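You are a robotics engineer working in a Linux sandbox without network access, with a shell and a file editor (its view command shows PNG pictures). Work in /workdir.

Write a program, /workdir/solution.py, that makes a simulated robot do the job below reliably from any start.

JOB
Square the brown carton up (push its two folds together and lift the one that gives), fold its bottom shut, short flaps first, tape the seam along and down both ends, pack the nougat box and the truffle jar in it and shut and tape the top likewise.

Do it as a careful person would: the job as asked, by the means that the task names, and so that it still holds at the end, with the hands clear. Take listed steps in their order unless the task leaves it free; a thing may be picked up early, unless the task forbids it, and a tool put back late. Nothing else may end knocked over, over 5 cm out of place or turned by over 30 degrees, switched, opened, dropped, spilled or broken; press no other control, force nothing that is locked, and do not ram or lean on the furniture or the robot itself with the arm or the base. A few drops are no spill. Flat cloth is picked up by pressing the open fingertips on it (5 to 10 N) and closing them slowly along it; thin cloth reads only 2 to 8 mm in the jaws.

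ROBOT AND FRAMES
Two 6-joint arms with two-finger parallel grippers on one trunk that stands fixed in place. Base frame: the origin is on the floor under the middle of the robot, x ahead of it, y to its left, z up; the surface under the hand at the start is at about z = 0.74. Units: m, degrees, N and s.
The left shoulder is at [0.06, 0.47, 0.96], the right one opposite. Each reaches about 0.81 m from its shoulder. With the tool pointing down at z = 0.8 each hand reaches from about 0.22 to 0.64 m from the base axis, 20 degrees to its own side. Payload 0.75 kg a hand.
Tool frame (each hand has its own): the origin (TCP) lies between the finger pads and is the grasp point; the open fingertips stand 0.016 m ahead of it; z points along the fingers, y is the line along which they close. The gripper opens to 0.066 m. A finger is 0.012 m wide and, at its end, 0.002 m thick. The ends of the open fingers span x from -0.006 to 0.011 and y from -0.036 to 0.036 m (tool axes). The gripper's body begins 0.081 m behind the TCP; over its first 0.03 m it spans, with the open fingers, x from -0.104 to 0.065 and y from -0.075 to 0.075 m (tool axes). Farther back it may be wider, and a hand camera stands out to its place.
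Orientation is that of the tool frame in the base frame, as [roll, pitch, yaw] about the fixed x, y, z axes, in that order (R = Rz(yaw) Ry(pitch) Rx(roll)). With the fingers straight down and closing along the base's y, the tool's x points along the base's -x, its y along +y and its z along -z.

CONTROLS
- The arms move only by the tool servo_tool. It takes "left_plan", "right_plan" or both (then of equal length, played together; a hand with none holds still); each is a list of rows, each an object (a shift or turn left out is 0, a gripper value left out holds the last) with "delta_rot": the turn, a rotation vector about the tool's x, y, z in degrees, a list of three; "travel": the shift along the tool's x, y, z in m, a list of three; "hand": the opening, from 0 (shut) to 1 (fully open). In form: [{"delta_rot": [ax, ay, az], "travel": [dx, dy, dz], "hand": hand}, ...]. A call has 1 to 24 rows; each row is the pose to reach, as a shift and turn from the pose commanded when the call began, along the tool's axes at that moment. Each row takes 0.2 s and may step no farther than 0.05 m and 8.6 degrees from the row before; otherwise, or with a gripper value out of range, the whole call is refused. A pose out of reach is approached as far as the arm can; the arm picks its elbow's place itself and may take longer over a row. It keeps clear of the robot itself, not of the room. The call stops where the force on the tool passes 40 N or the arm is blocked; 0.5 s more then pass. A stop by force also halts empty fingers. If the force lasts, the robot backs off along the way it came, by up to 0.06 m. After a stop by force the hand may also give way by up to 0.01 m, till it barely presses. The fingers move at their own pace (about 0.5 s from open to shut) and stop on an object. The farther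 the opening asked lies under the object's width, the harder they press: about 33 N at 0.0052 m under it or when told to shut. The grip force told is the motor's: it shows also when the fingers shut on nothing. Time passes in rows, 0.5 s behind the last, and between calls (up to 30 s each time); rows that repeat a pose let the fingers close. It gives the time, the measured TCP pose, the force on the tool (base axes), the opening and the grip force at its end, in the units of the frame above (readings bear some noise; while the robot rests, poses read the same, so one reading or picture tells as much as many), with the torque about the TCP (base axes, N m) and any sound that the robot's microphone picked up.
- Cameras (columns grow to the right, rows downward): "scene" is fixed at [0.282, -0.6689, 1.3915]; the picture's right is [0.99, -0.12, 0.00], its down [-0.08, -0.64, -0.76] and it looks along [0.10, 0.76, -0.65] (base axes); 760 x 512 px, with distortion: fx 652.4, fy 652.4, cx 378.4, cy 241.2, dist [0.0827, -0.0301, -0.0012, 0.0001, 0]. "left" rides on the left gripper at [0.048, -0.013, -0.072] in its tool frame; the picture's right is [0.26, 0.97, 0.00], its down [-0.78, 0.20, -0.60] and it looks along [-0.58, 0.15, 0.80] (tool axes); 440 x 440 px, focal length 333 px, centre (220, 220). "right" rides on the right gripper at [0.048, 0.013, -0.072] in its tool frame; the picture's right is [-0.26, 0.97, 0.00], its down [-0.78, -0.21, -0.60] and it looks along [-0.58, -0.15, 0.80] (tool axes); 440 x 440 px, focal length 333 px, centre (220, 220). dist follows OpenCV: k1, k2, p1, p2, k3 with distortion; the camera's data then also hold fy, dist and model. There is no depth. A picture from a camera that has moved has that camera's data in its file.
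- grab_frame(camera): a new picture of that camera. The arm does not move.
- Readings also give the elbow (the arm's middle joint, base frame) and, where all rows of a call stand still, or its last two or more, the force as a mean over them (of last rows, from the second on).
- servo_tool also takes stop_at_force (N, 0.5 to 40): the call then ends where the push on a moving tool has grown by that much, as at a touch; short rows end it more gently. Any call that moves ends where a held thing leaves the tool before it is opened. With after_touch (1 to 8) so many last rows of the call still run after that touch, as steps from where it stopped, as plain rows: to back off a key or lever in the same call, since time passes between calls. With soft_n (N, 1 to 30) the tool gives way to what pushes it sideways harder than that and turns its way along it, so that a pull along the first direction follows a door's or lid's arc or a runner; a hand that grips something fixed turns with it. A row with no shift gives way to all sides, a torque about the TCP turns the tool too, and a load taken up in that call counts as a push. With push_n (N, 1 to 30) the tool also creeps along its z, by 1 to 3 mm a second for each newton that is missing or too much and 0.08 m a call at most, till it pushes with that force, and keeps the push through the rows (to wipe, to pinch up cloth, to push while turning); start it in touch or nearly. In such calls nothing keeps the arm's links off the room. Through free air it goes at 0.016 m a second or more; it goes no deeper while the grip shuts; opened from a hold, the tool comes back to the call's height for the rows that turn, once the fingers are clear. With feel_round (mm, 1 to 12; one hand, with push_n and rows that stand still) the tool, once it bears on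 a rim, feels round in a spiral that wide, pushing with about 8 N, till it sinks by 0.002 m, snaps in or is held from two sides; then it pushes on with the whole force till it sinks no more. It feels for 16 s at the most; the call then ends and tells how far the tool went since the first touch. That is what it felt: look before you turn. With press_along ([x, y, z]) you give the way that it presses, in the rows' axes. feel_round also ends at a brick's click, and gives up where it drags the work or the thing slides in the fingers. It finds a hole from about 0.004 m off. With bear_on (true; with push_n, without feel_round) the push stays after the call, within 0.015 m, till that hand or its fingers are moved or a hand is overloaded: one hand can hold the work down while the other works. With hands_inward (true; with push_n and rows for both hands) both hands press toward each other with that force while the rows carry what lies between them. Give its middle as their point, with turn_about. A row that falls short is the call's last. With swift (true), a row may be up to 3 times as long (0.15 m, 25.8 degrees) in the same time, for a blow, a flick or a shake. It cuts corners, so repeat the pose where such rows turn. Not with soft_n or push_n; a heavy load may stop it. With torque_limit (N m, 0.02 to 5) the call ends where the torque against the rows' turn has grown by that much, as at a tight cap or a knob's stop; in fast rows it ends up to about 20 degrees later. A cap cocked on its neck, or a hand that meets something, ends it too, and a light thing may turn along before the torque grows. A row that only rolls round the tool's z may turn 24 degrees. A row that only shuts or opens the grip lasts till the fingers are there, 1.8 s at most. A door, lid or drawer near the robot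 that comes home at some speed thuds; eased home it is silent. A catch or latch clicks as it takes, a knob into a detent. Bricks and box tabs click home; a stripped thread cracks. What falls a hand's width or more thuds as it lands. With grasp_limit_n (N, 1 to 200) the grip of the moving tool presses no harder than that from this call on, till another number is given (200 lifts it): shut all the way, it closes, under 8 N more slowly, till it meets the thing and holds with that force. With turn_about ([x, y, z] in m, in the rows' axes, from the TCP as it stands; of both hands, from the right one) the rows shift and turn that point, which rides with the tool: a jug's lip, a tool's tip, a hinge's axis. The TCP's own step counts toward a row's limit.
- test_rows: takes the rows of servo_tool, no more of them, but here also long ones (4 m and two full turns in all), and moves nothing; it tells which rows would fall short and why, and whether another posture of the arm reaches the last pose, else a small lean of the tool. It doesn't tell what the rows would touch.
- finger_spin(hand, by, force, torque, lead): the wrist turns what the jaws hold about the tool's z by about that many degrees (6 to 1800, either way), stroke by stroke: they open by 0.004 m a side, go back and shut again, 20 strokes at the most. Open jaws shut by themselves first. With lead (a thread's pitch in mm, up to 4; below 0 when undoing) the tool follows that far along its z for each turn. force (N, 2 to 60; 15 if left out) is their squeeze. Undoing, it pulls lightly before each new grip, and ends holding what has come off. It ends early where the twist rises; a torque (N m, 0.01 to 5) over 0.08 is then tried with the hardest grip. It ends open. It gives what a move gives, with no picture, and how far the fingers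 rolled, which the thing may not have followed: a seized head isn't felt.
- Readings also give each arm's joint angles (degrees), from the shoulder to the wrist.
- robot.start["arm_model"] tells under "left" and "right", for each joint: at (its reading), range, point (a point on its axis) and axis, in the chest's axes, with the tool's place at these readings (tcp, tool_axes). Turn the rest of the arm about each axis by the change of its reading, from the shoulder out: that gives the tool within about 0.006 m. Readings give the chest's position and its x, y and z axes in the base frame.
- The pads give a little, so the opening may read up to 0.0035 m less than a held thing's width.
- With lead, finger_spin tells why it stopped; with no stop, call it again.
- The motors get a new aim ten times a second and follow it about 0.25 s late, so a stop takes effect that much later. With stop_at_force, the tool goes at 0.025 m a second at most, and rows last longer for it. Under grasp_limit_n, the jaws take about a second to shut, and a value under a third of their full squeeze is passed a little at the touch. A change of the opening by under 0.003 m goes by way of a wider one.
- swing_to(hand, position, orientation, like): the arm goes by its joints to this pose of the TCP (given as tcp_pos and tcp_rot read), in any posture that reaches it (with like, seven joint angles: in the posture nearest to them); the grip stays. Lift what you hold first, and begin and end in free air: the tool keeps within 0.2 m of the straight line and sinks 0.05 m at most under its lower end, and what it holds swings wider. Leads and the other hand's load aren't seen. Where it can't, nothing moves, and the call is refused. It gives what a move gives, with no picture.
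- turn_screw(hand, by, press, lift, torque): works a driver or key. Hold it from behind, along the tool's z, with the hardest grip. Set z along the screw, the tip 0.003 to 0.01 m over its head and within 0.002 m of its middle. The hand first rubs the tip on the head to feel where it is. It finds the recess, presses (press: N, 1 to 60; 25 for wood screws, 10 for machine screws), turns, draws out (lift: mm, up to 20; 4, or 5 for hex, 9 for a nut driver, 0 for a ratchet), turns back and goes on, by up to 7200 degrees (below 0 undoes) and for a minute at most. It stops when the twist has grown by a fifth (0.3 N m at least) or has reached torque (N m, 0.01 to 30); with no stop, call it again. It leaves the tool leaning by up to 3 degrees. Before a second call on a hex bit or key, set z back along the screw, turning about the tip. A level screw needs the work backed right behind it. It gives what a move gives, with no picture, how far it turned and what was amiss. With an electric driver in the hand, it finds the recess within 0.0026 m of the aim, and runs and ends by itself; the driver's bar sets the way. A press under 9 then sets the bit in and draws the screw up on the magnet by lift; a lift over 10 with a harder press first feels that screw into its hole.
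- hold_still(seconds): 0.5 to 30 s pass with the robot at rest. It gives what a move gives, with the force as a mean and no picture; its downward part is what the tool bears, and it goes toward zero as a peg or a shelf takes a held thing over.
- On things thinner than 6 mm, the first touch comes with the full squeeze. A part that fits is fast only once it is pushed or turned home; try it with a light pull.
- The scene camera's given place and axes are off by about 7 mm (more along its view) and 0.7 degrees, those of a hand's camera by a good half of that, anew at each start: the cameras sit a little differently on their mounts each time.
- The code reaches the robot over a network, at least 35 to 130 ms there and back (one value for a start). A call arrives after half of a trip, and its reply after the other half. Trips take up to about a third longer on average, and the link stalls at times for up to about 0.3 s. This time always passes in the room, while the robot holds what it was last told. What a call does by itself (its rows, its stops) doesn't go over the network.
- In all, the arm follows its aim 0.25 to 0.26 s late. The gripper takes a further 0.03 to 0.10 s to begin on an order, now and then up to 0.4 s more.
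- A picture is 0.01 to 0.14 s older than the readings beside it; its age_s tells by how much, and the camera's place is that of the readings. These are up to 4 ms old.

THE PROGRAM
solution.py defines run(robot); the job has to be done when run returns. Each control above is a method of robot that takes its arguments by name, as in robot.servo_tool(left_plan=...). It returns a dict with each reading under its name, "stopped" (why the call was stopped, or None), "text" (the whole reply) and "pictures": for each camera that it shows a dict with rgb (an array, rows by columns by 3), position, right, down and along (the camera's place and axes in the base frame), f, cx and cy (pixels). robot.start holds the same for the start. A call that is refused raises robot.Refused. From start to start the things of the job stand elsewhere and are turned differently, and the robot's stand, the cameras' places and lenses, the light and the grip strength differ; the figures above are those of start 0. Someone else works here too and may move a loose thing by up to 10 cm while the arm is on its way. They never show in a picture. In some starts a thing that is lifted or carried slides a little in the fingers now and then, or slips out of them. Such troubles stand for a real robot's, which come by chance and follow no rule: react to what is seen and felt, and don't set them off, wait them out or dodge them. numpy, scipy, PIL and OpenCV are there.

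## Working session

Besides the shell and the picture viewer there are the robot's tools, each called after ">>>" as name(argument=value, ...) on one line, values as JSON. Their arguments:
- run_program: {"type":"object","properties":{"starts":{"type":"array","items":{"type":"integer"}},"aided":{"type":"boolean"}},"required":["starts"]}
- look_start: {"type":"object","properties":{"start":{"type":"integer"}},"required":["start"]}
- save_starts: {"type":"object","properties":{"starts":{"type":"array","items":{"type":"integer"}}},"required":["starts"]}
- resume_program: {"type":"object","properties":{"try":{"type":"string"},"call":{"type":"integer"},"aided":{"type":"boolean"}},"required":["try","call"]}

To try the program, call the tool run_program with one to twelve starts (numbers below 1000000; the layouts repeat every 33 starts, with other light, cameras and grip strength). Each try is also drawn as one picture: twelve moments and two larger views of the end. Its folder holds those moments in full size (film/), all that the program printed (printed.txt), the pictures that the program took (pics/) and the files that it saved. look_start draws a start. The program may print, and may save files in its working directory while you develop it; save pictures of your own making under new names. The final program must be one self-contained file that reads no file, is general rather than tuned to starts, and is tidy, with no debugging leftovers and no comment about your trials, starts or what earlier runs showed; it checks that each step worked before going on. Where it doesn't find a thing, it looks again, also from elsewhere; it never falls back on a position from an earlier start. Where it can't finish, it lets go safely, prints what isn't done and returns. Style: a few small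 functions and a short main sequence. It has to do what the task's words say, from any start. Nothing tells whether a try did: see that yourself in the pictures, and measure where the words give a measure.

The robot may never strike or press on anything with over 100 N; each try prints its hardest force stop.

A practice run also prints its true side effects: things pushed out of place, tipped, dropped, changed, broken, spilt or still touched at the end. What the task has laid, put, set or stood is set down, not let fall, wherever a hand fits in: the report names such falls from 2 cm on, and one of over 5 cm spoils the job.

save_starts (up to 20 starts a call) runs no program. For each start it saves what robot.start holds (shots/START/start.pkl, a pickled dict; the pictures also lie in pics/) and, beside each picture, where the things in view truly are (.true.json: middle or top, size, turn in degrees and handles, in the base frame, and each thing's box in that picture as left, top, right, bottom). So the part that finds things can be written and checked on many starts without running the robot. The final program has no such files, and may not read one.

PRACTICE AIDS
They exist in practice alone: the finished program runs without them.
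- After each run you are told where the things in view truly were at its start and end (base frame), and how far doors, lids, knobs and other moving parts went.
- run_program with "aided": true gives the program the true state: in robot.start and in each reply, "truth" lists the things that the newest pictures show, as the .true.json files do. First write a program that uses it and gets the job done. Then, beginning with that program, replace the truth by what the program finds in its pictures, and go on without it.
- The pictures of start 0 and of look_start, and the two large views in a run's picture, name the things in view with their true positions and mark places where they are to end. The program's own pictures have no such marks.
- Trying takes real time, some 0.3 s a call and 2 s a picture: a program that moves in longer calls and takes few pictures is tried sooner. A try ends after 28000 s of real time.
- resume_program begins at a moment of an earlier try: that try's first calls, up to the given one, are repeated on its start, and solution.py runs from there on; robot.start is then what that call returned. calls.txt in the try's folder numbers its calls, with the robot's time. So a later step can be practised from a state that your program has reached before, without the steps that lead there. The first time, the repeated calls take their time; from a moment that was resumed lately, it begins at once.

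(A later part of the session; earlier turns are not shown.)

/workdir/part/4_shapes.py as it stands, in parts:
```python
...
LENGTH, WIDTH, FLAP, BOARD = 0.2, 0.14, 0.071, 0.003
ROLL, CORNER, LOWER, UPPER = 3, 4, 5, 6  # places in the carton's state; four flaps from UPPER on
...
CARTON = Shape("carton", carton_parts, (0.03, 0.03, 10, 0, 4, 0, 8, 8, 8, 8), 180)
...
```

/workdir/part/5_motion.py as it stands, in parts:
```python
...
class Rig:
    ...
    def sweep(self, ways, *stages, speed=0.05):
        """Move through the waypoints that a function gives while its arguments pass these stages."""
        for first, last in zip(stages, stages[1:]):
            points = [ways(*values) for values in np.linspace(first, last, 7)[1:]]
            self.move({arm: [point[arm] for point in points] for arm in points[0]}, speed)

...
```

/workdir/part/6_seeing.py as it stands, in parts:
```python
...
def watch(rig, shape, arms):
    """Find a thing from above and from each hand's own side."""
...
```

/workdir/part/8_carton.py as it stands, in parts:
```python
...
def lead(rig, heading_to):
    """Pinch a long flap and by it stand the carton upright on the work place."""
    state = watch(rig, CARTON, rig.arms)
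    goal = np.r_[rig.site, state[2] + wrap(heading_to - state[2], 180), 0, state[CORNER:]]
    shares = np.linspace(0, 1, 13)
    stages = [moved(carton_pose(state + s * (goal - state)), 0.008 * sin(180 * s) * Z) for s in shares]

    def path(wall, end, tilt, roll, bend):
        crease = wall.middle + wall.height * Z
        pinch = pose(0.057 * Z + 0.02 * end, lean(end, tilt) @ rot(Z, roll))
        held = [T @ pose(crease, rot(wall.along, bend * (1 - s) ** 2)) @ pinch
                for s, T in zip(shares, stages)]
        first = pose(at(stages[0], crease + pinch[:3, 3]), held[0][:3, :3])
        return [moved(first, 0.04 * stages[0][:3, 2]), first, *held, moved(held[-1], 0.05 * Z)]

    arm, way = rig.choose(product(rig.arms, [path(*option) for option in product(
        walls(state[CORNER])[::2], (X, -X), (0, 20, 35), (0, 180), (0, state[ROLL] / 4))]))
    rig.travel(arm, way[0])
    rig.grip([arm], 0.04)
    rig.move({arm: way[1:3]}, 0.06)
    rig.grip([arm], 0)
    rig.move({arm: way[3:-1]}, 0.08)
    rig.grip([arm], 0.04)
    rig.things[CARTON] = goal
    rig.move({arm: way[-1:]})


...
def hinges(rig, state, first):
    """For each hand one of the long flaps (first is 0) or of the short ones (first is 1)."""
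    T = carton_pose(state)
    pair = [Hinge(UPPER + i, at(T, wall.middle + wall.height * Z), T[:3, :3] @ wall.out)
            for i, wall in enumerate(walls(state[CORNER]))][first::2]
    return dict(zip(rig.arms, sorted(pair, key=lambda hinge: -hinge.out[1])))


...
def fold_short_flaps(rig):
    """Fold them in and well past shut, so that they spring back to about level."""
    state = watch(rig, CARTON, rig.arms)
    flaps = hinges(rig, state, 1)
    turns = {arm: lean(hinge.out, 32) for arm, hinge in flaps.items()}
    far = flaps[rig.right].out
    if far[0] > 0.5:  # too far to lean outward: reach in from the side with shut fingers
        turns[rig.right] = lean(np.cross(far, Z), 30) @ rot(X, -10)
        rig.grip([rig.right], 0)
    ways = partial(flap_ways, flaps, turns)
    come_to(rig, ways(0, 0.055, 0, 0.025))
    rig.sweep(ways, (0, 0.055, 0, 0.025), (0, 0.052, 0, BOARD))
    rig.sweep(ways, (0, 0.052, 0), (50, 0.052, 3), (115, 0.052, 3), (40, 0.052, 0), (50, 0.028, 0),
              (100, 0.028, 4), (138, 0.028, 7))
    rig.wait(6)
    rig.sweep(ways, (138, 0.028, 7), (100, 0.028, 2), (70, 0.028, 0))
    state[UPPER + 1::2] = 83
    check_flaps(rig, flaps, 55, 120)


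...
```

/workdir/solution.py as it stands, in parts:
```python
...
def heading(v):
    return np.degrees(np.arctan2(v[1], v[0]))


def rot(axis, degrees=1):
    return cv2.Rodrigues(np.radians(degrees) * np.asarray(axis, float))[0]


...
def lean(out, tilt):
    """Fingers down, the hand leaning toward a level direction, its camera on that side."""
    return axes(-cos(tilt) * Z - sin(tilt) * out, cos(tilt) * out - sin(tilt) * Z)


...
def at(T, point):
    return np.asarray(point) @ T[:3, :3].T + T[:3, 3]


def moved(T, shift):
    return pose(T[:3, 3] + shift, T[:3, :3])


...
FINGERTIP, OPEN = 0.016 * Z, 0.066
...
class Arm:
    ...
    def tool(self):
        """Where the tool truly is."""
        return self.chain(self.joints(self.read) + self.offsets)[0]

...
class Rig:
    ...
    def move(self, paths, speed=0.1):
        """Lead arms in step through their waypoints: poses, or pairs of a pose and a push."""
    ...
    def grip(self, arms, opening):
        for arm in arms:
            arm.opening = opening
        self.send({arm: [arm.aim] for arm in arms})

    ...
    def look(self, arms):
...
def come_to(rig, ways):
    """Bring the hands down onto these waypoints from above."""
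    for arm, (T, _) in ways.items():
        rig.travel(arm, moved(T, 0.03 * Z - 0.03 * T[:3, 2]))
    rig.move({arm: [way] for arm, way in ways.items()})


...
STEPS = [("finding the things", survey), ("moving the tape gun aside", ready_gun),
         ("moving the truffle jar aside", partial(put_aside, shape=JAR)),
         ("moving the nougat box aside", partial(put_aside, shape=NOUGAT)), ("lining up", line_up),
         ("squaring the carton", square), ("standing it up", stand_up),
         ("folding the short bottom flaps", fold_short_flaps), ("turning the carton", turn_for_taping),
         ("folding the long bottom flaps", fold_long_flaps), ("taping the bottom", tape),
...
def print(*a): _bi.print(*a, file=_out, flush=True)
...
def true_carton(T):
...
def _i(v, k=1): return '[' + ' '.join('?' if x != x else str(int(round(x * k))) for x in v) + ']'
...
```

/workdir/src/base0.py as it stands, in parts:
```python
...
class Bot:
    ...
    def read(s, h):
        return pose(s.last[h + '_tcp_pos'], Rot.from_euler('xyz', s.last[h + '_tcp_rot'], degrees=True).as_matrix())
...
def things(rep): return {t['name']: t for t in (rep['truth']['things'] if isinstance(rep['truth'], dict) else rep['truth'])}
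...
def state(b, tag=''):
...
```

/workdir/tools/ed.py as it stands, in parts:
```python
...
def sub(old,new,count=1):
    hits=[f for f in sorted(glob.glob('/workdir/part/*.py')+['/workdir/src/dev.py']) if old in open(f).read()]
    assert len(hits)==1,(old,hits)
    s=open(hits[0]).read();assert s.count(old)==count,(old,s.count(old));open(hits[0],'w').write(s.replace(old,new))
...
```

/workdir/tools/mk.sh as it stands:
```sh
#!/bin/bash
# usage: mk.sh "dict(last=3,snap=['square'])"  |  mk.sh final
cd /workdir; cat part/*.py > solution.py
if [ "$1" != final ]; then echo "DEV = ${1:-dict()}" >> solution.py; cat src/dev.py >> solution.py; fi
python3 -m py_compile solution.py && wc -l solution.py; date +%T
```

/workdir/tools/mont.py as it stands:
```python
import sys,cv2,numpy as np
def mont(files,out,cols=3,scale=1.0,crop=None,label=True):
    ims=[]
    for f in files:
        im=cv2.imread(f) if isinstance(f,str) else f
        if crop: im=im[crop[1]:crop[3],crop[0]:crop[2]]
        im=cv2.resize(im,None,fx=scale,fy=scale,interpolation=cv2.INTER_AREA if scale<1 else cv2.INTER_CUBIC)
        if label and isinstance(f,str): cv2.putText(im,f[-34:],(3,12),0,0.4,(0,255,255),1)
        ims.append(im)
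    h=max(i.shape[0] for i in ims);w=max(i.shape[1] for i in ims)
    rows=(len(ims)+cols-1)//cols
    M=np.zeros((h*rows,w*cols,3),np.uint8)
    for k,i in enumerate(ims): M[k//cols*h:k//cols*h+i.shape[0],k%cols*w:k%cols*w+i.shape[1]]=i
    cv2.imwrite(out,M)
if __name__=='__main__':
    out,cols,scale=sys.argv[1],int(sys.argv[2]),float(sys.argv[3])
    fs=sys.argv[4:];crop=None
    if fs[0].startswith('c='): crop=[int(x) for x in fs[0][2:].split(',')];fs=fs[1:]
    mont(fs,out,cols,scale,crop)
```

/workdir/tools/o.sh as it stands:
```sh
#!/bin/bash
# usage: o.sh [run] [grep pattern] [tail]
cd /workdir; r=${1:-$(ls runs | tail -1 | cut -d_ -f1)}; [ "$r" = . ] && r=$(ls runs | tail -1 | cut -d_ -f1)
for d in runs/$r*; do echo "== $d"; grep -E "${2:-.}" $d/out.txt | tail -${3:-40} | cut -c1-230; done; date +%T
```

```bash
cd /workdir && cat src/dev.py; cat tools/tr.py; cat tools/ed.py
```

```text
# ================================================================ DEV WRAPPER
import pickle as _pk, sys as _sys, glob as _glob, builtins as _bi, traceback as _tb, time as _time
np.set_printoptions(precision=3, suppress=True, linewidth=220)
_out = open('out.txt', 'w'); TRIES = DEV.get('tries', 2)
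def print(*a): _bi.print(*a, file=_out, flush=True)
def _things(rep):
    t = rep.get('truth') or []
    return {x['name']: x for x in (t['things'] if isinstance(t, dict) else t)}
def true_carton(T):
    a = next((t['now'] if 'back' not in n else 180 - t['now'] for n, t in T.items() if 'wall' in n), None)
    if a is None: return None
    P = []; Q = []
    for w, W in zip(['front', 'right', 'back', 'left'], walls(a)):
        for name, key, p in ((f'brown carton {w} wall' if w != 'front' else 'brown carton', 'centre', W.middle), (f'brown carton {w} bottom flap', 'pivot', W.middle + W.height * Z), (f'brown carton {w} top flap', 'pivot', W.middle - W.height * Z)):
            if name in T: P.append(p); Q.append(T[name][key])
    if len(P) < 4: return None
    P = np.array(P); Q = np.array(Q); R = Rotation.align_vectors(Q - Q.mean(0), P - P.mean(0))[0].as_matrix()
    fl = [T.get(f'brown carton {w} {e} flap', {}).get('now', np.nan) for e in ('bottom', 'top') for w in ['front', 'right', 'back', 'left']]
    return pose(Q.mean(0) - R @ P.mean(0), R), a, np.array(fl)
def _i(v, k=1): return '[' + ' '.join('?' if x != x else str(int(round(x * k))) for x in v) + ']'
def carton_text(T):
    c = true_carton(T)
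    if not c: return 'C?'
    return f'C{_i(c[0][:3, 3], 1000)} h{heading(c[0][:3, 0]):.0f} up{np.degrees(np.arccos(np.clip(c[0][2, 2], -1, 1))):.0f} a{c[1]:.0f} B{_i(c[2][:4])} T{_i(c[2][4:])}'
class Spy:
    def __init__(s, robot): s.r = robot; s.start = robot.start; s.Refused = robot.Refused; s.n = 0; s.log = []; s.rig = None; s.truth = _things(robot.start); s.t = 0
    def __getattr__(s, name):
        def call(**kw):
            rep = getattr(s.r, name)(**kw); s.n += 1; s.truth = _things(rep); s.t = rep.get('t', s.t)
            f = _sys._getframe(1); st = []
            while f and f.f_code.co_name not in ('attempt', 'run'): st.append(f'{f.f_code.co_name}:{f.f_lineno}'); f = f.f_back
            e = dict(n=s.n, kind=name, stack=st[::-1], truth=s.truth, cam=kw.get('camera'), rep={k: v for k, v in rep.items() if k not in ('pictures', 'truth')})
            if s.rig: e['arms'] = {a.name: dict(goal=a.goal, push=a.push, aim=a.aim, offsets=a.offsets, mount=a.mount, contact=a.contact, table=a.table_colour, held=a.held and (a.held[0].name,) + tuple(a.held[1:])) for a in s.rig.arms}; e['things'] = {k.name: v.copy() for k, v in s.rig.things.items()}
            s.log.append(e)
            if name == 'servo_tool' and (rep['stopped'] or (any(x.split(':')[0] in DEV.get('snap', ()) for x in st) and not any(x.split(':')[0] in ('travel', 'watch', 'find') for x in st))): s.grab_frame(camera='scene')
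            return rep
        return call
_SH = {s.name: s for s in (FLAT, CARTON, NOUGAT, JAR, GUN)}
def _plain(v):
    if isinstance(v, Shape): return ('__shape', v.name)
    if isinstance(v, Part): return ('__part', tuple(v))
    if isinstance(v, View): return ('__view', {k: x for k, x in v.__dict__.items() if k not in ('arm', 'rgb')})
    if isinstance(v, dict): return {_plain(k): _plain(x) for k, x in v.items()}
    if isinstance(v, tuple) and hasattr(v, '_fields'): return ('__nt', (type(v).__name__, [_plain(x) for x in v]))
    if isinstance(v, (list, tuple)): return type(v)(_plain(x) for x in v)
    return v
def _rich(v):
    if isinstance(v, tuple) and len(v) == 2 and isinstance(v[0], str):
        if v[0] == '__shape': return _SH[v[1]]
        if v[0] == '__part': return Part(*v[1])
        if v[0] == '__nt': return globals()[v[1][0]](*_rich(v[1][1]))
        if v[0] == '__view': o = View.__new__(View); o.__dict__.update(v[1]); return o
    if isinstance(v, dict): return {_rich(k): _rich(x) for k, x in v.items()}
    if isinstance(v, (list, tuple)): return type(v)(_rich(x) for x in v)
    return v
_locate = locate
def locate(views, shape, guess, *a):
    t0 = _time.process_time(); state, score = _locate(views, shape, guess, *a); T = _spy.truth; tr = ''
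    _spy.log[-1].setdefault('fits', []).append((shape.name, np.array(guess), state, score, len(views)))
    if _sys._getframe(1).f_code.co_name == 'calibrate' and score > .9: return state, score
    if 'carton' in shape.name: tr = carton_text(T)
    for n, t in T.items():
        if shape.name in n and 'carton' not in n: tr = f"err {_i((at(on_table(state), [-.1425, .0515, 0] if 'gun' in n else [0, 0, 0]) - t['centre'])[:2], 1000)} yaw {t['yaw']} tilt {t['tilt']} z {t['centre'][2]}"
    print(f'#{_spy.n} {shape.name} {_i(state[:2], 1000)} {_i(state[2:])} s={score:.2f} ({_time.process_time() - t0:.0f}s) | {tr}')
    return state, score
def run(robot):
    global _spy
    spy = _spy = Spy(robot); first = 0
    if robot.start.get('t', 1) > 0:
        key = (robot.start['t'], robot.start['left_tcp_pos'], robot.start['right_tcp_pos'])
        cs = [(np.abs(np.hstack(_pk.load(open(f, 'rb'))) - np.hstack(key)).sum(), f) for f in sorted(_glob.glob('/workdir/runs/*/key*.pkl'))]
        d, f = min(cs); print('resume', f, d); c = _rich(_pk.load(open(f.replace('key', 'ckpt'), 'rb')))
        relax = Rig.relax; Rig.relax = lambda s: None; rig = Rig(spy); Rig.relax = relax
        rig.__dict__.update(c['rig']); spy.n = c['n']; first = DEV.get('first', c['i'])
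        for a, d in zip(rig.arms, c['arms']): a.__dict__.update(d)
    else: rig = Rig(spy)
    spy.rig = rig
    try:
        for i, (name, *step) in list(enumerate(STEPS))[first:DEV.get('last', 99) + 1]:
            if not attempt(rig, name, *step): print('FAILED', name); break
            rig.wait(); r = spy.log[-1]['rep']
            _pk.dump((r['t'], r['left_tcp_pos'], r['right_tcp_pos']), open(f'key{i + 1}.pkl', 'wb'))
            _pk.dump(_plain(dict(i=i + 1, n=spy.n, rig={k: v for k, v in rig.__dict__.items() if k not in ('robot', 'arms', 'left', 'right')}, arms=[a.__dict__ for a in rig.arms])), open(f'ckpt{i + 1}.pkl', 'wb'))
            print(f'DONE {i} {name} call={spy.n} t={spy.t:.0f} {carton_text(spy.truth)}')
            if i == 0: print('site', rig.site, 'back', rig.furniture[-1].frame[0, 3] - .205, [a.offsets.round(1) for a in rig.arms])
    except Exception: print('CRASH', _tb.format_exc()[-900:])
    finally:
        spy.grab_frame(camera='scene'); print('END', spy.n, carton_text(spy.truth)); _pk.dump(spy.log, open('log.pkl', 'wb'))
# usage: tr.py run from to   : trace of servo calls
exec(open('/workdir/tools/lib.py').read())
L=load(sys.argv[1]);a,b=int(sys.argv[2]),int(sys.argv[3]);hs=[h for h in('left','right') if len(sys.argv)<5 or h[0] in sys.argv[4]]
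for e in L:
    if a<=e['n']<=b and e['kind']=='servo_tool' and (e['rep']['stopped'] or not any(s.startswith(('travel','watch')) for s in e['stack'])):
        st=[s for s in e['stack'] if not s.startswith(('move','send','sweep'))];o=''
        for h in hs:
            A=arm_of(e,h);p=at(A.tool(),A.contact);o+=f" {h[0]}{_i(p,1000)}d{_i(p-at(A.goal,A.contact),1000)}"
        print(f"#{e['n']} {st[-1].split(':')[0][:9]}{o} {carton_text(e['truth'])} {e['rep'].get('heard','')} {e['rep']['stopped'] or ''}")
import glob
def sub(old,new,count=1):
    hits=[f for f in sorted(glob.glob('/workdir/part/*.py')+['/workdir/src/dev.py']) if old in open(f).read()]
    assert len(hits)==1,(old,hits)
    s=open(hits[0]).read();assert s.count(old)==count,(old,s.count(old));open(hits[0],'w').write(s.replace(old,new))
def put(text):
    """replace the top-level function or method that text begins with"""
    import re
    text=text.strip('\n');head=text.split('(')[0]+'(';ind=len(head)-len(head.lstrip())
    hits=[f for f in sorted(glob.glob('/workdir/part/*.py')) if '\n'+head in open(f).read()];assert len(hits)==1,(head,hits)
    s=open(hits[0]).read();a=s.index('\n'+head)+1;m=re.compile(r'\n+(?= {0,%d}\S)|\n+\Z'%ind).search(s,a)
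    open(hits[0],'w').write(s[:a]+text+s[m.start():])
def cut(name):
    import re
    head='def '+name+'('
    hits=[f for f in sorted(glob.glob('/workdir/part/*.py')) if '\n'+head in open(f).read()];assert len(hits)==1,(head,hits)
    s=open(hits[0]).read();a=s.index('\n'+head)+1;m=re.compile(r'\n+(?=\S)|\n+\Z').search(s,a)
    open(hits[0],'w').write((s[:a]+s[m.end():]).rstrip('\n')+'\n')
```

```bash
cd /workdir && cat exp/e12.py; cat exp/e10.py | head -50; cat exp/e22.py
```

```text
def main(b):
    restore(b, '029_start26'); b.grab('scene'); C, a = truepose(b)
    HN = {'left': hinge(C, a, Y), 'right': hinge(C, a, -Y)}
    def P(h, f, r, tilt, F=0, off=.003):
        H, n = HN[h]
        return ld(b, h, tip(onflap(H, n, f, r, off), lean(n, tilt), (np.interp(f, [0, 90], [-.006, .006]), 0, .016)), -F * onflap(0, n, f, 0, 1))
    b.move(**{h: P(h, 20, .1, 32, 0, .02) for h in HN})
    b.move(**{h: sh(P(h, 70, .026, 32), .01 * Z) for h in HN}); f0 = 70
    for f, t, F in ((100, 0, 4), (140, 6, 8), (100, 0, 2), (70, 0, 0)):
        b.move(v=.05, **{h: [P(h, x, .026, 32, F) for x in np.linspace(f0, f, 8)[1:]] for h in HN}); f0 = f; state(b, f'f {f} {rel(b, HN)}')
        if t: hold(b, t); state(b, 'held'); b.show('')
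    b.move(**{h: sh(b.cmd[h], .1 * Z + .06 * HN[h][1]) for h in HN}); state(b)
    b.move(left=sh(b.cmd['left'], [0, .2, 0])); b.grab('scene')
    shift(b, 'right', np.array([0.42, 0.0]), -15)
    b.move(right=sh(b.cmd['right'], [-.03, -.1, .0])); b.grab('scene'); C, a = truepose(b); print('RESUME', b.n)
    HN = {'left': hinge(C, a, Y), 'right': hinge(C, a, -Y)}
    b.move(grip={'left': 1, 'right': 1})
    for h in HN: go(b, h, P(h, 0, .12, 55, 0, .04))
    b.move(**{h: P(h, 0, .055, 55, 0, .025) for h in HN}); f0 = -10
    for f in (0, 15, 30, 45, 60, 75, 90):
        b.move(v=.05, **{h: [P(h, x, .055, 55, np.clip(x / 10, 0, 5)) for x in np.linspace(f0, f, 8)] for h in HN}); f0 = f; state(b, f'f {f} {rel(b, HN)}')
        if f in (90,): b.grab('scene'); b.grab('right'); b.show('')
def main(b):
    restore(b, '023_start26'); b.grab('scene'); C, a = truepose(b)
    HN = {'left': hinge(C, a, Y), 'right': hinge(C, a, -Y)}
    P = lambda h, f, r=.06, off=.003: tip(onflap(*HN[h], f, r, off) - 0.015 * np.cross(Z, HN[h][1]), lean(HN[h][1], 40), (np.interp(f, [0, 90], [-.006, .006]), 0, .016))
    b.move(right=sh(b.cmd['right'], [-.03, -.12, .03]), grip={'left': 1, 'right': 1})
    for h in HN: go(b, h, P(h, 0, .1, .03))
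    b.move(**{h: P(h, 0, .06, .025) for h in HN}); f0 = -10
    def rel():
        C, a = truepose(b); o = []
        for h, d in (('left', Y), ('right', -Y)):
            H, n = hinge(C, a, d); v = pt(b.read(h), [0, 0, .016]) - H; o.append(np.round([1000 * v @ x for x in (np.cross(Z, n), n, Z)] + [1000 * (b.read(h) - b.cmd[h])[:3, 3] @ x for x in (n, Z)]).astype(int).tolist())
        return o
    for f in (-5, 0, 5, 10, 15, 20, 30, 45, 0, 60, 75, 90, 30, 110, 50):
        b.move(v=.05, **{h: [P(h, x) for x in np.linspace(f0, f, 8)] for h in HN}); f0 = f; state(b, f'f {f} {rel()}')
        if f in (90, 20): b.grab('scene'); b.grab('right')
        if alpha(b) < 60: break
    b.move(**{h: sh(b.cmd[h], .1 * Z + .1 * HN[h][1]) for h in HN}); hold(b, 5); b.grab('scene'); b.grab('right'); state(b)
def main(b):
    restore(b, '045_start26', 65); b.grab('scene'); C, a = truepose(b); f0 = -55
    HN = {'left': hinge(C, a, Y), 'right': hinge(C, a, -Y)}
    P = lambda h, *a: flap_pose(b, h, HN, *a)
    b.move(grip={'left': 1, 'right': 1})
    for h in HN: go(b, h, sh(P(h, f0, .055, 60, 0, .025), .08 * Z + .03 * HN[h][1]))
    b.move(**{h: sh(P(h, f0, .055, 60, 0, .025), .03 * HN[h][1]) for h in HN})
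    b.move(**{h: P(h, f0, .055, 60, 0, .025) for h in HN}); f0 = -65
    for f in (-30, 0, 10, 20, 30, 40, 50, 60, 70, 80, 90):
        b.move(v=.05, **{h: [P(h, x, .055, 60, np.clip(x / 10, 0, 5)) for x in np.linspace(f0, f, 4)] for h in HN}); f0 = f; state(b, f'f {f} {rel(b, HN)} {b.last["left_contact_force"]} {b.last["right_contact_force"]}')
        if f in (20, 40): b.grab('left'); b.grab('right')
    hold(b, 4)
    b.move(v=.05, **{h: [P(h, x, .055, 60) for x in (70, 50, 30)] for h in HN}); b.move(**{h: sh(b.cmd[h], .08 * Z + .05 * HN[h][1]) for h in HN}); state(b, 'let go')
```

```bash
cd /workdir && cat exp/e11.py; for r in 024 025 026 027 028 029; do echo "== $r"; cut -c1-200 runs/${r}_start26/printed.txt | grep "^f\|f " | head -14; done
```

```text
def main(b):
    restore(b, '026_start26'); b.grab('scene'); C, a = truepose(b)
    HN = {'left': hinge(C, a, Y), 'right': hinge(C, a, -Y)}
    P = lambda h, f, r=.038, off=.003: tip(onflap(*HN[h], f, r, off), lean(HN[h][1], 30), (np.interp(f, [0, 90], [-.006, .006]), 0, .016))
    b.move(**{h: P(h, 20, .1, .02) for h in HN})
    b.move(**{h: P(h, 35) for h in HN}); f0 = 35
    for f, t in ((150, 0), (25, 0), (150, 0), (25, 0), (150, 5), (25, 0), (150, 25), (25, 10)):
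        b.move(v=.08, **{h: [P(h, x, np.interp(x, [60, 150], [.03, .045])) for x in np.linspace(f0, f, 8)] for h in HN}); f0 = f; state(b, f'f {f} {rel(b, HN)}')
        if t: hold(b, t); state(b, 'held')
    b.move(**{h: sh(b.cmd[h], .1 * Z + .1 * HN[h][1]) for h in HN}); b.grab('scene'); state(b)
== 024
== 025
== 026
== 027
== 028
== 029
```

```bash
cd /workdir; ls runs/026_start26; for r in 024 025 026 027 028 029; do echo "== $r"; cat runs/${r}_start26/*.txt | grep -v servo_tool | cut -c1-200 | grep "f -\?[0-9]" | head -16; done
```

```text
calls.txt
film
film.png
log.pkl
out.txt
pics
printed.txt
solution.py
== 024
#6 t=132 f 30 Bl=4 Br=4 Tf=1 a=57.4 ([0.321, -0.007, 0.861], -72.0, 90) 
#7 t=133 f 0 Bl=1 Br=1 Tf=1 a=63.2 ([0.319, -0.014, 0.861], -73.0, 90) 
#8 t=135 f 60 Bl=2 Br=2 a=40.0 ([0.315, -0.004, 0.861], -57.0, 90) 
#9 t=136 f 10 Bl=1 Br=1 a=60.7 ([0.307, -0.032, 0.862], -57.0, 90) 
#10 t=138 f 90 Bl=1 Br=1 Tf=-1 a=33.8 ([0.305, -0.006, 0.861], -46.0, 90) 
#13 t=140 f 30 Bl=1 Br=1 a=53.8 ([0.302, -0.022, 0.864], -50.0, 89) 
#14 t=142 f 110 Bl=1 Br=1 Tf=-2 a=31.5 ([0.307, -0.005, 0.861], -45.0, 90) 
#15 t=143 f 50 Bl=1 Br=1 a=42.8 ([0.299, -0.015, 0.876], -48.0, 92) 
#16 t=145 f 135 Bl=1 Br=1 Tf=-4 a=30.6 ([0.309, -0.002, 0.861], -45.0, 90) 
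#19 t=147 f 60 Bl=1 Br=1 a=39.4 ([0.298, -0.015, 0.87], -45.0, 93) 
#20 t=149 f 145 Bl=1 Br=1 Tf=-2 a=31.1 ([0.308, -0.004, 0.861], -45.0, 90) 
#21 t=151 f 60 Bl=1 Br=1 Tb=-1 a=39.7 ([0.297, -0.014, 0.869], -46.0, 92) 
== 025
#6 t=131 f -5 [[-11, 13, 57, 1, 1], [-23, 14, 56, 1, 0]] Tf=1 a=80.5 ([0.305, -0.005, 0.861], -95.0, 90) 
#7 t=132 f 0 [[-12, 9, 57, 1, 1], [-22, 8, 55, 0, -1]] Tf=1 a=80.5 ([0.305, -0.005, 0.861], -95.0, 90) 
#8 t=133 f 5 [[-13, 2, 58, 2, 1], [-24, 4, 56, 1, -1]] Tf=1 a=80.5 ([0.306, -0.004, 0.861], -94.0, 90) 
#9 t=134 f 10 [[-15, -1, 58, 5, 1], [-28, 1, 55, 1, -1]] Bl=4 Br=4 Tf=1 a=79.0 ([0.308, -0.004, 0.861], -93.0, 90) 
#10 t=135 f 15 [[-15, -6, 57, 6, 1], [-28, -4, 55, 1, -1]] Bl=8 Br=9 a=78.5 ([0.31, -0.003, 0.861], -92.0, 90) 
#11 t=135 f 20 [[-15, -11, 56, 8, 1], [-28, -8, 54, 3, -1]] Bl=13 Br=12 Tb=1 a=78.5 ([0.311, -0.003, 0.861], -93.0, 90) 
#14 t=137 f 30 [[-15, -20, 54, 12, 2], [-28, -13, 53, 5, 1]] Bb=-1 Bf=-2 Bl=22 Br=18 Tb=2 a=77.3 ([0.315, 0.0, 0.861], -92.0, 90) 
#15 t=138 f 45 [[-15, -33, 47, 13, 3], [-28, -28, 46, 5, 1]] Bb=-5 Bf=-5 Bl=36 Br=35 Tb=2 a=78.4 ([0.316, -0.002, 0.861], -93.0, 90) 
#16 t=140 f 0 [[-13, 1, 48, -2, -8], [-30, 6, 52, -7, -4]] Bb=-1 Bf=-1 Bl=15 Br=14 Tb=1 Tf=1 a=79.0 ([0.312, -0.002, 0.861], -93.0, 90) 
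#17 t=142 f 60 [[-11, -46, 37, 18, 3], [-30, -35, 39, 4, 5]] Bb=-7 Bf=-11 Bl=53 Br=45 Tb=3 Tf=-1 a=78.9 ([0.323, 0.003, 0.861], -94.0, 90) 
#18 t=143 f 75 [[-11, -52, 30, 22, 9], [-29, -42, 31, 4, 10]] Bb=-12 Bf=-16 Bl=63 Br=58 Tb=5 Tf=-3 a=80.0 ([0.328, 0.003, 0.861], -95.0, 90) 
#19 t=144 f 90 [[-11, -56, 23, 26, 15], [-29, -44, 25, 4, 18]] Bb=-13 Bf=-20 Bl=72 Br=66 Tb=7 Tf=-7 a=82.0 ([0.334, 0.004, 0.861], -96.0, 90) 
#22 t=146 f 30 [[-4, -40, 45, -3, -7], [-20, -23, 47, -6, -5]] Bb=-1 Bf=-7 Bl=44 Br=33 Tf=1 a=84.8 ([0.312, 0.003, 0.861], -98.0, 90) 
#23 t=148 f 110 [[-1, -75, 2, 5, 15], [-16, -54, -2, -7, 12]] Bb=-1 Bf=-7 Bl=96 Br=101 a=87.2 ([0.321, 0.01, 0.861], -103.0, 90) 
#24 t=150 f 50 [[5, -65, 32, -3, -9], [-17, -37, 36, -7, -5]] Bb=-1 Bf=-7 Bl=68 Br=52 Tf=1 a=86.4 ([0.315, 0.01, 0.861], -102.0, 90) 
== 026
#4 t=162 f 90 [[1, -40, 13, 8, 7], [-8, -41, 10, 1, 4]] Bb=-1 Bf=-7 Bl=80 Br=85 Tb=2 a=87.2 ([0.321, 0.01, 0.861], -102.0, 90) 
#5 t=163 f 110 [[0, -43, 3, 4, 11], [-8, -46, 2, -5, 10]] Bb=-1 Bf=-7 Bl=98 Br=97 Tb=3 a=87.2 ([0.322, 0.01, 0.861], -102.0, 90) 
#6 t=164 f 120 [[6, -50, -3, -6, 11], [-10, -46, -3, -7, 11]] Bb=-1 Bf=-7 Bl=105 Br=105 Tb=2 a=87.2 ([0.321, 0.011, 0.861], -102.0, 90) 
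#7 t=165 f 130 [[6, -50, -6, -9, 14], [-10, -46, -5, -11, 15]] Bb=-1 Bf=-7 Bl=108 Br=107 Tb=2 a=87.2 ([0.321, 0.011, 0.861], -102.0, 90) 
#8 t=165 f 140 [[7, -50, -6, -14, 19], [-11, -45, -5, -15, 20]] Bb=-1 Bf=-7 Bl=110 Br=109 Tb=2 a=87.2 ([0.321, 0.011, 0.861], -102.0, 90) 
#11 t=168 f 50 [[7, -38, 19, -2, -9], [-11, -29, 22, -6, -6]] Bb=-1 Bf=-7 Bl=70 Br=61 Tb=1 Tf=1 a=87.0 ([0.321, 0.014, 0.861], -102.0, 90) 
#12 t=170 f 150 [[10, -48, -7, -14, 23], [-17, -33, -19, -11, 11]] Bb=-1 Bf=-8 Bl=111 Br=135 Tb=2 a=87.3 ([0.325, 0.013, 0.861], -103.0, 90) 
#13 t=170 f 160 [[12, -48, -7, -20, 26], [-17, -33, -19, -17, 14]] Bb=-1 Bf=-9 Bl=112 Br=135 Tb=1 Tf=1 a=87.1 ([0.325, 0.014, 0.861], -103.0, 90) 
#14 t=173 f 50 [[12, -44, 19, -4, -10], [-13, -25, 23, -6, -6]] Bb=-1 Bf=-7 Bl=74 Br=73 Tf=1 a=87.1 ([0.326, 0.019, 0.861], -103.0, 90) 
== 027
== 028
#16 t=204 f 0 [[3, 8, 51, 2, 1], [-9, 6, 50, 0, 0]] Bf=-5 Bl=64 Br=73 a=87.5 ([0.43, 0.072, 0.861], 167.0, 90) 
#17 t=204 f 10 [[3, 2, 52, 9, 1], [-9, 2, 50, 2, -1]] Bb=4 Bf=1 Bl=64 Br=73 a=88.3 ([0.435, 0.074, 0.861], 166.0, 90) 
#18 t=206 f 20 [[4, -2, 52, 19, 2], [-9, -1, 50, 6, 0]] Bb=7 Bf=5 Bl=64 Br=73 a=89.3 ([0.441, 0.076, 0.861], 166.0, 90) 
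#19 t=207 f 30 [[3, 0, 52, 36, 5], [-9, -2, 50, 9, 3]] Bb=8 Bf=5 Bl=64 Br=73 a=89.3 ([0.451, 0.079, 0.861], 165.0, 90) 
#22 t=208 f 45 [[3, 1, 53, 58, 12], [-8, -2, 50, 14, 9]] Bb=8 Bf=5 Bl=64 Br=73 Tb=-2 a=89.4 ([0.466, 0.082, 0.861], 164.0, 90) 
== 029
#4 t=185 f 150 [[-1, -43, -9, -11, 25], [-9, -46, -7, -16, 27]] Bf=-9 Bl=116 Br=110 Tb=2 a=87.0 ([0.331, 0.019, 0.861], -103.0, 90) 
#5 t=187 f 25 [[6, -25, 18, -2, -9], [-15, 2, 21, -6, -6]] Bf=-6 Bl=66 Br=74 Tb=1 a=87.0 ([0.338, 0.031, 0.861], -102.0, 90) 
#6 t=188 f 150 [[9, -51, -8, -10, 26], [-17, -33, -14, -13, 20]] Bf=-8 Bl=111 Br=130 Tb=2 a=87.7 ([0.34, 0.025, 0.861], -103.0, 90) 
#7 t=190 f 25 [[13, -42, 20, -4, -7], [-20, 18, 21, -6, -6]] Bf=-6 Bl=70 Br=75 a=87.0 ([0.348, 0.045, 0.861], -103.0, 90) 
#8 t=192 f 150 [[12, -55, -8, -11, 26], [-16, -30, -18, -13, 16]] Bf=-7 Bl=109 Br=138 Tb=1 a=87.8 ([0.344, 0.028, 0.861], -104.0, 90) 
#10 t=199 f 25 [[15, -43, 19, -2, -8], [-21, 19, 22, -7, -5]] Bf=-7 Bl=72 Br=83 Tf=1 a=87.2 ([0.35, 0.047, 0.861], -103.0, 90) 
#11 t=201 f 150 [[12, -55, -7, -10, 27], [-16, -30, -18, -13, 16]] Bf=-7 Bl=109 Br=139 Tf=1 a=87.7 ([0.344, 0.028, 0.861], -104.0, 90) 
#13 t=229 f 25 [[15, -41, 19, -2, -8], [-21, 17, 21, -7, -6]] Bf=-7 Bl=70 Br=84 Tf=1 a=87.2 ([0.349, 0.045, 0.861], -103.0, 90) 
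```

```bash
cd /workdir && python - <<'E'
exec(open('tools/ed.py').read())
sub('''    state = watch(rig, CARTON, rig.arms)
    flaps = hinges(rig, state, 1)
''','''    state = watch(rig, CARTON, rig.arms)
    state[CORNER] = 90  # the fingers that touch first push a skewed carton square
    flaps = hinges(rig, state, 1)
''')
sub('''    rig.sweep(ways, (0, 0.055, 0, 0.025), (0, 0.052, 0, BOARD))
    rig.sweep(ways, (0, 0.052, 0), (50, 0.052, 3), (115, 0.052, 3), (40, 0.052, 0), (50, 0.028, 0),
              (100, 0.028, 4), (138, 0.028, 7))''','''    rig.sweep(ways, (0, 0.055, 0, 0.025), (0, 0.052, 0, BOARD))
    rig.sweep(ways, (0, 0.052, 0), (20, 0.052, 2), (50, 0.052, 3), (85, 0.052, 3), (115, 0.052, 3),
              (40, 0.052, 0), (50, 0.028, 0), (100, 0.028, 4), (138, 0.028, 7))''')
E
tools/mk.sh "dict(snap=['draw_tape','turn_over','pack','fold_short_flaps'],tries=1)"
```

```text
1423 solution.py
14:52:26
```

>>> resume_program(try="runs/052_start26", call=261, aided=true)

```text
start 26: the program ran to its end; ended at 587 s after 42 calls; force stops 0; side effects: none; picture: runs/053_start26/film.png
truly, at the start (base frame, m): brown carton middle [0.455, 0.02, 0.742], turned -90.0 degrees; nougat box middle [0.508, 0.251, 0.757], turned -147.0 degrees; brown carton inside top [0.41, 0.02, 0.813], turned -90.0 degrees; truffle jar middle [0.363, -0.264, 0.776], turned -54.0 degrees; brown carton back bottom flap middle [0.369, -0.12, 0.751], turned to 0.0 degrees (shut 90.0, open 0.0); brown carton left bottom flap middle [0.373, 0.05, 0.748], turned to 0.0 degrees (shut 90.0, open 0.0); brown carton front bottom flap middle [0.369, 0.02, 0.742], turned to 0.0 degrees (shut 90.0, open 0.0); brown carton left wall middle [0.455, 0.05, 0.748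], turned to 2.0 degrees (shut 90.0, open 0.0); brown carton back wall middle [0.455, -0.12, 0.751], turned to 178.0 degrees (shut 90.0, open 0.0); brown carton right wall middle [0.455, -0.15, 0.744], turned to 2.0 degrees (shut 90.0, open 0.0); brown carton left top flap middle [0.537, 0.05, 0.748], turned to 0.0 degrees (shut 90.0, open 0.0); brown carton back top flap middle [0.541, -0.12, 0.751], turned to 0.0 degrees (shut 90.0, open 0.0); brown carton right top flap middle [0.537, -0.15, 0.744], turned to -0.0 degrees (shut 90.0, open 0.0); brown carton front top flap middle [0.541, 0.02, 0.742], turned to 0.0 degrees (shut 90.0, open 0.0); red tape gun middle [0.489, -0.416, 0.769], turned 10.0 degrees
truly, at the end (base frame, m): brown carton middle [0.308, -0.062, 0.861], turned -25.0 degrees; nougat box middle [0.514, 0.39, 0.757], turned 0.0 degrees; truffle jar middle [0.362, -0.571, 0.776], turned 136.0 degrees; brown carton front bottom flap middle [0.307, -0.062, 0.948], turned to -1.2 degrees (shut 90.0, open 0.0); brown carton left bottom flap middle [0.273, 0.026, 0.944], turned to 1.0 degrees (shut 90.0, open 0.0); brown carton back bottom flap middle [0.421, 0.027, 0.948], turned to -1.1 degrees (shut 90.0, open 0.0); brown carton right bottom flap middle [0.456, -0.061, 0.944], turned to 1.2 degrees (shut 90.0, open 0.0); brown carton left wall middle [0.273, 0.026, 0.861], turned to 62.1 degrees (shut 90.0, open 0.0); brown carton back wall middle [0.421, 0.026, 0.861], turned to 117.9 degrees (shut 90.0, open 0.0); brown carton right wall middle [0.456, -0.062, 0.861], turned to 62.1 degrees (shut 90.0, open 0.0); brown carton left top flap middle [0.273, 0.026, 0.779], turned to 0.0 degrees (shut 90.0, open 0.0); brown carton front top flap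 middle [0.308, -0.062, 0.775], turned to -0.5 degrees (shut 90.0, open 0.0); brown carton back top flap middle [0.421, 0.026, 0.775], turned to 0.0 degrees (shut 90.0, open 0.0); brown carton right top flap middle [0.456, -0.062, 0.779], turned to -0.0 degrees (shut 90.0, open 0.0)
truly, parts that move: brown carton back bottom flap turns from 90 (shut) to 0 (open) degrees: 0 at the start, -11.8 to 0.9 on the way, -1.1 at the end; brown carton left bottom flap turns from 90 (shut) to 0 (open) degrees: 0 at the start, 0 to 4.4 on the way, 1 at the end; brown carton front bottom flap turns from 90 (shut) to 0 (open) degrees: 0 at the start, -1.3 to 0.1 on the way, -1.2 at the end; brown carton left wall turns from 90 (shut) to 0 (open) degrees: 2 at the start, 2 to 135 on the way, 62.1 at the end; brown carton back wall turns from 90 (shut) to 0 (open) degrees: 178 at the start, 45 to 178 on the way, 117.9 at the end; brown carton right wall turns from 90 (shut) to 0 (open) degrees: 2 at the start, 2 to 135 on the way, 62.1 at the end; brown carton left top flap turns from 90 (shut) to 0 (open) degrees: 0 at the start, 0 to 0 on the way, 0 at the end; brown carton back top flap turns from 90 (shut) to 0 (open) degrees: 0 at the start, -1 to 1.5 on the way, 0 at the end
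```

```bash
cd /workdir && tools/o.sh; OMP_NUM_THREADS=1 python tools/tr.py $(ls runs | tail -1) 262 500 2>&1 | cut -c1-200
```

```text
== runs/053_start26
resume /workdir/runs/052_start26/key7.pkl 0.0006000000000000727
#267 carton [361 -15] [-90 0 79 0 -1 1 2 -1] s=0.97 (0s) | C[363 -15 861] h-90 up0 a79 B[0 0 1 0] T[1 0 0 0]
#267 carton [361 -15] [-90 0 79 0 -1 1 2 -1] s=0.97 (1s) | C[363 -15 861] h-90 up0 a79 B[0 0 1 0] T[1 0 0 0]
#302 carton [340 -37] [-157 0 94 0 -8 83 3 83] s=0.81 (4s) | C[364 -18 861] h-25 up0 a62 B[-1 1 -1 1] T[0 0 0 0]
#302 carton [353 -11] [-206 0 73 0 5 14 2 -17] s=0.94 (4s) | C[364 -18 861] h-25 up0 a62 B[-1 1 -1 1] T[0 0 0 0]
While folding the short bottom flaps: a flap does not stay where it was folded.
FAILED folding the short bottom flaps
END 303 C[364 -18 861] h-25 up0 a62 B[-1 1 -1 1] T[0 0 0 0]
14:58:48
#270 come_to l[361 116 959]d[-1 -1 -1] r[360 -146 961]d[-1 0 1] C[363 -15 861] h-90 up0 a79 B[0 0 1 0] T[1 0 0 0]  
#272 fold_shor l[363 96 957]d[1 1 0] r[362 -125 957]d[1 -1 0] C[363 -15 861] h-89 up0 a79 B[0 0 1 0] T[1 0 0 0]  
#274 fold_shor l[361 77 956]d[-1 0 1] r[361 -106 955]d[0 0 -1] C[355 -16 861] h-64 up0 a64 B[0 4 0 4] T[1 0 0 0]  
#276 fold_shor l[359 51 943]d[-3 0 0] r[366 -85 940]d[5 -4 -3] C[330 -16 861] h-41 up0 a42 B[-1 3 -1 4] T[0 0 0 0]  
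#278 fold_shor l[360 32 915]d[-2 2 -4] r[363 -62 915]d[2 -3 -4] C[364 -15 861] h-8 up0 a36 B[-1 1 -1 2] T[0 0 0 0]  
#280 fold_shor l[364 28 913]d[2 -6 21] r[365 -56 912]d[4 7 19] C[365 -14 861] h-7 up0 a32 B[-1 1 -1 2] T[-3 0 -1 0]  
#282 fold_shor l[361 62 945]d[-1 1 -2] r[362 -90 946]d[1 0 -1] C[364 -14 890] h-21 up0 a57 B[-1 1 -1 1] T[0 0 -1 0]  
#284 fold_shor l[361 70 927]d[-1 0 0] r[361 -99 927]d[0 0 0] C[364 -13 861] h-24 up0 a61 B[-1 1 -1 1] T[0 0 -1 0]  
#286 fold_shor l[363 55 914]d[1 1 4] r[364 -85 913]d[3 -2 3] C[365 -16 861] h-19 up0 a52 B[-1 1 -1 1] T[-1 0 0 0]  
#288 fold_shor l[365 56 913]d[3 -5 20] r[365 -83 911]d[4 7 19] C[366 -14 861] h-18 up0 a50 B[-1 1 -1 1] T[-3 0 1 0]  
#291 fold_shor l[362 56 914]d[0 3 4] r[362 -87 913]d[1 -4 3] C[364 -15 861] h-20 up0 a53 B[-1 1 -1 1] T[0 0 0 0]  
#293 fold_shor l[361 60 921]d[0 1 -1] r[362 -89 922]d[1 -1 -1] C[364 -15 865] h-21 up0 a55 B[-1 1 -1 1] T[0 0 0 0]  
#295 check_fla l[361 80 997]d[-1 0 0] r[361 -110 996]d[0 -1 -1] C[364 -18 861] h-25 up0 a62 B[-1 1 -1 1] T[0 0 0 0]  
```

```bash
cd /workdir && ls runs/053_start26/pics | grep scene.png | head -8; python tools/mont.py view/a.jpg 2 1.3 c=150,0,620,400 $(ls runs/053_start26/pics/*scene.png | sed -n 2,5p)
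```

```text
313_scene.png
315_scene.png
317_scene.png
319_scene.png
321_scene.png
323_scene.png
325_scene.png
327_scene.png
```

View /workdir/view/a.jpg

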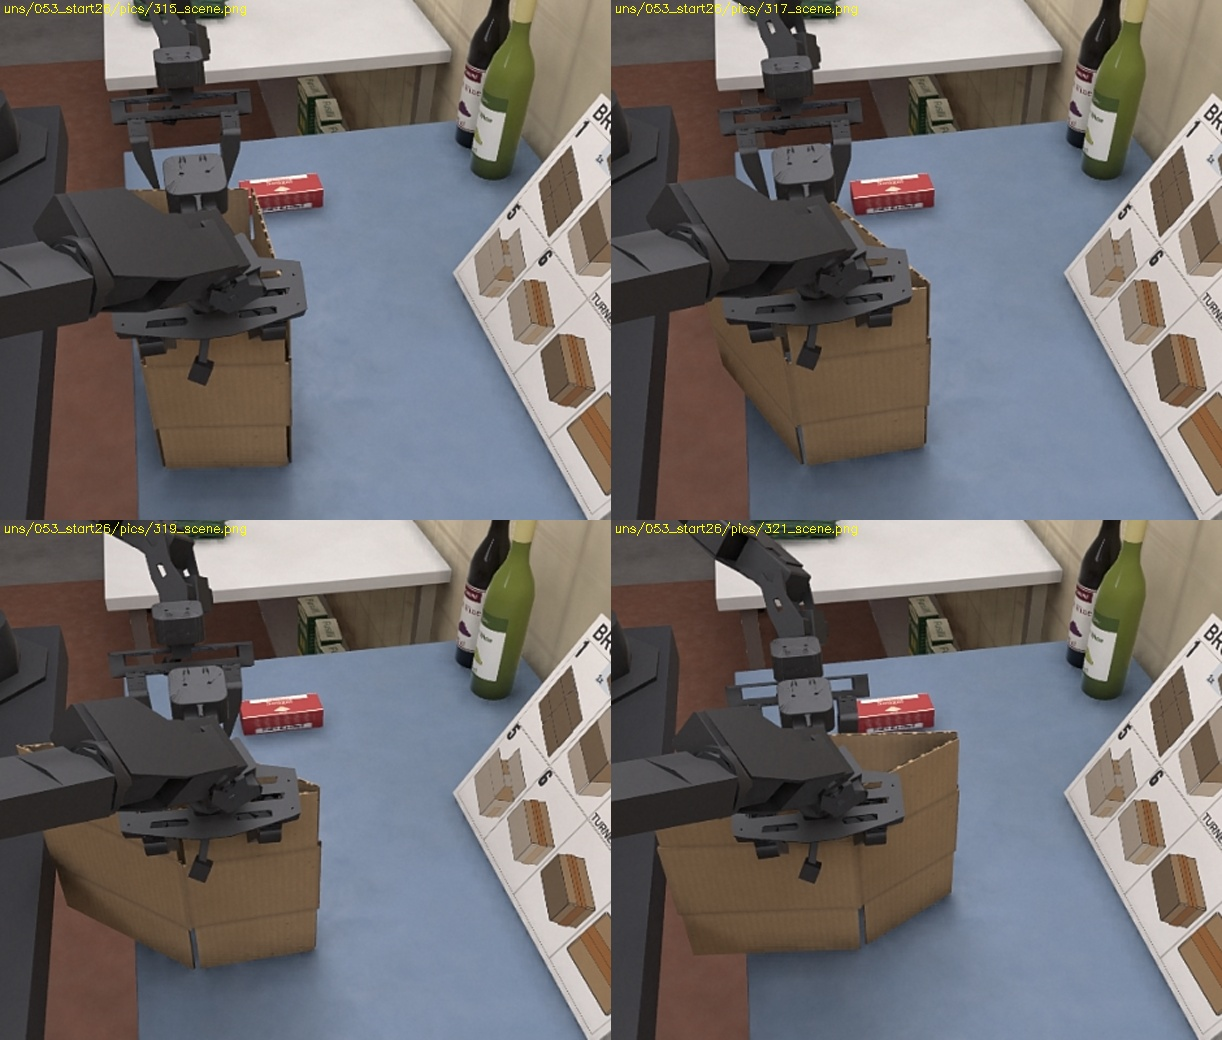

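```bash
cd /workdir && cat tools/mk.sh && cat > exp/f1.py <<'E'

def tstate():
    C, a, fl = true_carton(_spy.truth)
    return np.r_[C[:2, 3], heading(C[:3, 0]), 0, a, 0, np.nan_to_num(fl[:4])]
def trial(rig, tag, opening, s, tilt, r, top=21, roll=0):
    rig.look(rig.arms); st = tstate(); rig.things[CARTON] = st; flaps = hinges(rig, st, 1)
    flaps = {a: h._replace(middle=h.middle + s * np.cross(Z, h.out)) for a, h in flaps.items()}
    ways = partial(flap_ways, flaps, {a: lean(h.out, tilt) @ rot(Z, roll * a.side) for a, h in flaps.items()})
    come_to(rig, ways(0, r, 0, .025)); rig.grip(rig.arms, opening); print('==', tag, _i(st[2:]))
    for f in range(0, top + 1, 3):
        rig.move({a: [w] for a, w in ways(f, r, min(f / 5, 3)).items()}, .05); n = tstate(); o = ''
        for a, h in hinges(rig, n, 1).items():
            v = at(a.tool(), FINGERTIP) - h.middle; o += f" {_i([v @ np.cross(Z, h.out), v @ h.out, v[2]], 1000)}d{_i(at(a.tool(), FINGERTIP) - at(a.goal, FINGERTIP), 1000)}"
        print(f, o, n[[2, 4, 7, 9]].round(1))
        if n[4] < st[4] - 5 or n[7] > 9: break
    rig.move({a: [w] for a, w in ways(0, r, 0, .025).items()}, .05)
    rig.move({a: [moved(a.goal, .06 * Z)] for a in rig.arms})
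def exp(rig):
    trial(rig, 'open centred', OPEN, 0, 32, .052)
    trial(rig, 'shut centred', 0, 0.003, 32, .052)
    trial(rig, 'open obtuse', OPEN, -.02, 40, .06)
STEPS[7:] = [('exp', exp)]
E
tools/mk.sh "dict(tries=1)" && cat exp/f1.py >> solution.py
```

```text
#!/bin/bash
# usage: mk.sh "dict(last=3,snap=['square'])"  |  mk.sh final
cd /workdir; cat part/*.py > solution.py
if [ "$1" != final ]; then echo "DEV = ${1:-dict()}" >> solution.py; cat src/dev.py >> solution.py; fi
python3 -m py_compile solution.py && wc -l solution.py; date +%T
1423 solution.py
15:06:55
```

>>> resume_program(try="runs/052_start26", call=261, aided=true)

```text
start 26: the program ran to its end; ended at 565 s after 45 calls; force stops 0; side effects: none; picture: runs/054_start26/film.png
truly, at the start (base frame, m): brown carton middle [0.455, 0.02, 0.742], turned -90.0 degrees; nougat box middle [0.508, 0.251, 0.757], turned -147.0 degrees; brown carton inside top [0.41, 0.02, 0.813], turned -90.0 degrees; truffle jar middle [0.363, -0.264, 0.776], turned -54.0 degrees; brown carton back bottom flap middle [0.369, -0.12, 0.751], turned to 0.0 degrees (shut 90.0, open 0.0); brown carton left bottom flap middle [0.373, 0.05, 0.748], turned to 0.0 degrees (shut 90.0, open 0.0); brown carton front bottom flap middle [0.369, 0.02, 0.742], turned to 0.0 degrees (shut 90.0, open 0.0); brown carton left wall middle [0.455, 0.05, 0.748], turned to 2.0 degrees (shut 90.0, open 0.0); brown carton back wall middle [0.455, -0.12, 0.751], turned to 178.0 degrees (shut 90.0, open 0.0); brown carton right wall middle [0.455, -0.15, 0.744], turned to 2.0 degrees (shut 90.0, open 0.0); brown carton left top flap middle [0.537, 0.05, 0.748], turned to 0.0 degrees (shut 90.0, open 0.0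); brown carton back top flap middle [0.541, -0.12, 0.751], turned to 0.0 degrees (shut 90.0, open 0.0); brown carton right top flap middle [0.537, -0.15, 0.744], turned to -0.0 degrees (shut 90.0, open 0.0); brown carton front top flap middle [0.541, 0.02, 0.742], turned to 0.0 degrees (shut 90.0, open 0.0); red tape gun middle [0.489, -0.416, 0.769], turned 10.0 degrees
truly, at the end (base frame, m): brown carton middle [0.3, -0.03, 0.861], turned -53.0 degrees; nougat box middle [0.514, 0.39, 0.757], turned 0.0 degrees; brown carton inside top [0.357, 0.013, 0.906], turned -53.0 degrees; brown carton left bottom flap middle [0.311, 0.063, 0.944], turned to 1.4 degrees (shut 90.0, open 0.0); brown carton right bottom flap middle [0.431, -0.099, 0.944], turned to 1.4 degrees (shut 90.0, open 0.0); brown carton back bottom flap middle [0.441, -0.006, 0.948], turned to 0.7 degrees (shut 90.0, open 0.0); brown carton front bottom flap middle [0.3, -0.03, 0.948], turned to 0.1 degrees (shut 90.0, open 0.0); brown carton left wall middle [0.31, 0.064, 0.861], turned to 62.2 degrees (shut 90.0, open 0.0); brown carton right wall middle [0.431, -0.1, 0.861], turned to 62.2 degrees (shut 90.0, open 0.0); brown carton back wall middle [0.441, -0.006, 0.861], turned to 117.8 degrees (shut 90.0, open 0.0); brown carton left top flap middle [0.31, 0.064, 0.779], turned to 0.0 degrees (shut 90.0, open 0.0); brown carton right top flap middle [0.431, -0.1, 0.779], turned to -0.0 degrees (shut 90.0, open 0.0); brown carton front top flap middle [0.301, -0.03, 0.775], turned to 1.0 degrees (shut 90.0, open 0.0); brown carton back top flap middle [0.441, -0.006, 0.775], turned to 0.1 degrees (shut 90.0, open 0.0)
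truly, parts that move: brown carton back bottom flap turns from 90 (shut) to 0 (open) degrees: 0 at the start, 0 to 0.7 on the way, 0.7 at the end; brown carton left bottom flap turns from 90 (shut) to 0 (open) degrees: 0 at the start, 0 to 4.9 on the way, 1.4 at the end; brown carton front bottom flap turns from 90 (shut) to 0 (open) degrees: 0 at the start, 0 to 0.1 on the way, 0.1 at the end; brown carton left wall turns from 90 (shut) to 0 (open) degrees: 2 at the start, 2 to 79.2 on the way, 62.2 at the end; brown carton back wall turns from 90 (shut) to 0 (open) degrees: 178 at the start, 100.8 to 178 on the way, 117.8 at the end; brown carton right wall turns from 90 (shut) to 0 (open) degrees: 2 at the start, 2 to 79.2 on the way, 62.2 at the end; brown carton left top flap turns from 90 (shut) to 0 (open) degrees: 0 at the start, 0 to 0 on the way, 0 at the end; brown carton back top flap turns from 90 (shut) to 0 (open) degrees: 0 at the start, 0 to 0.1 on the way, 0.1 at the end
```

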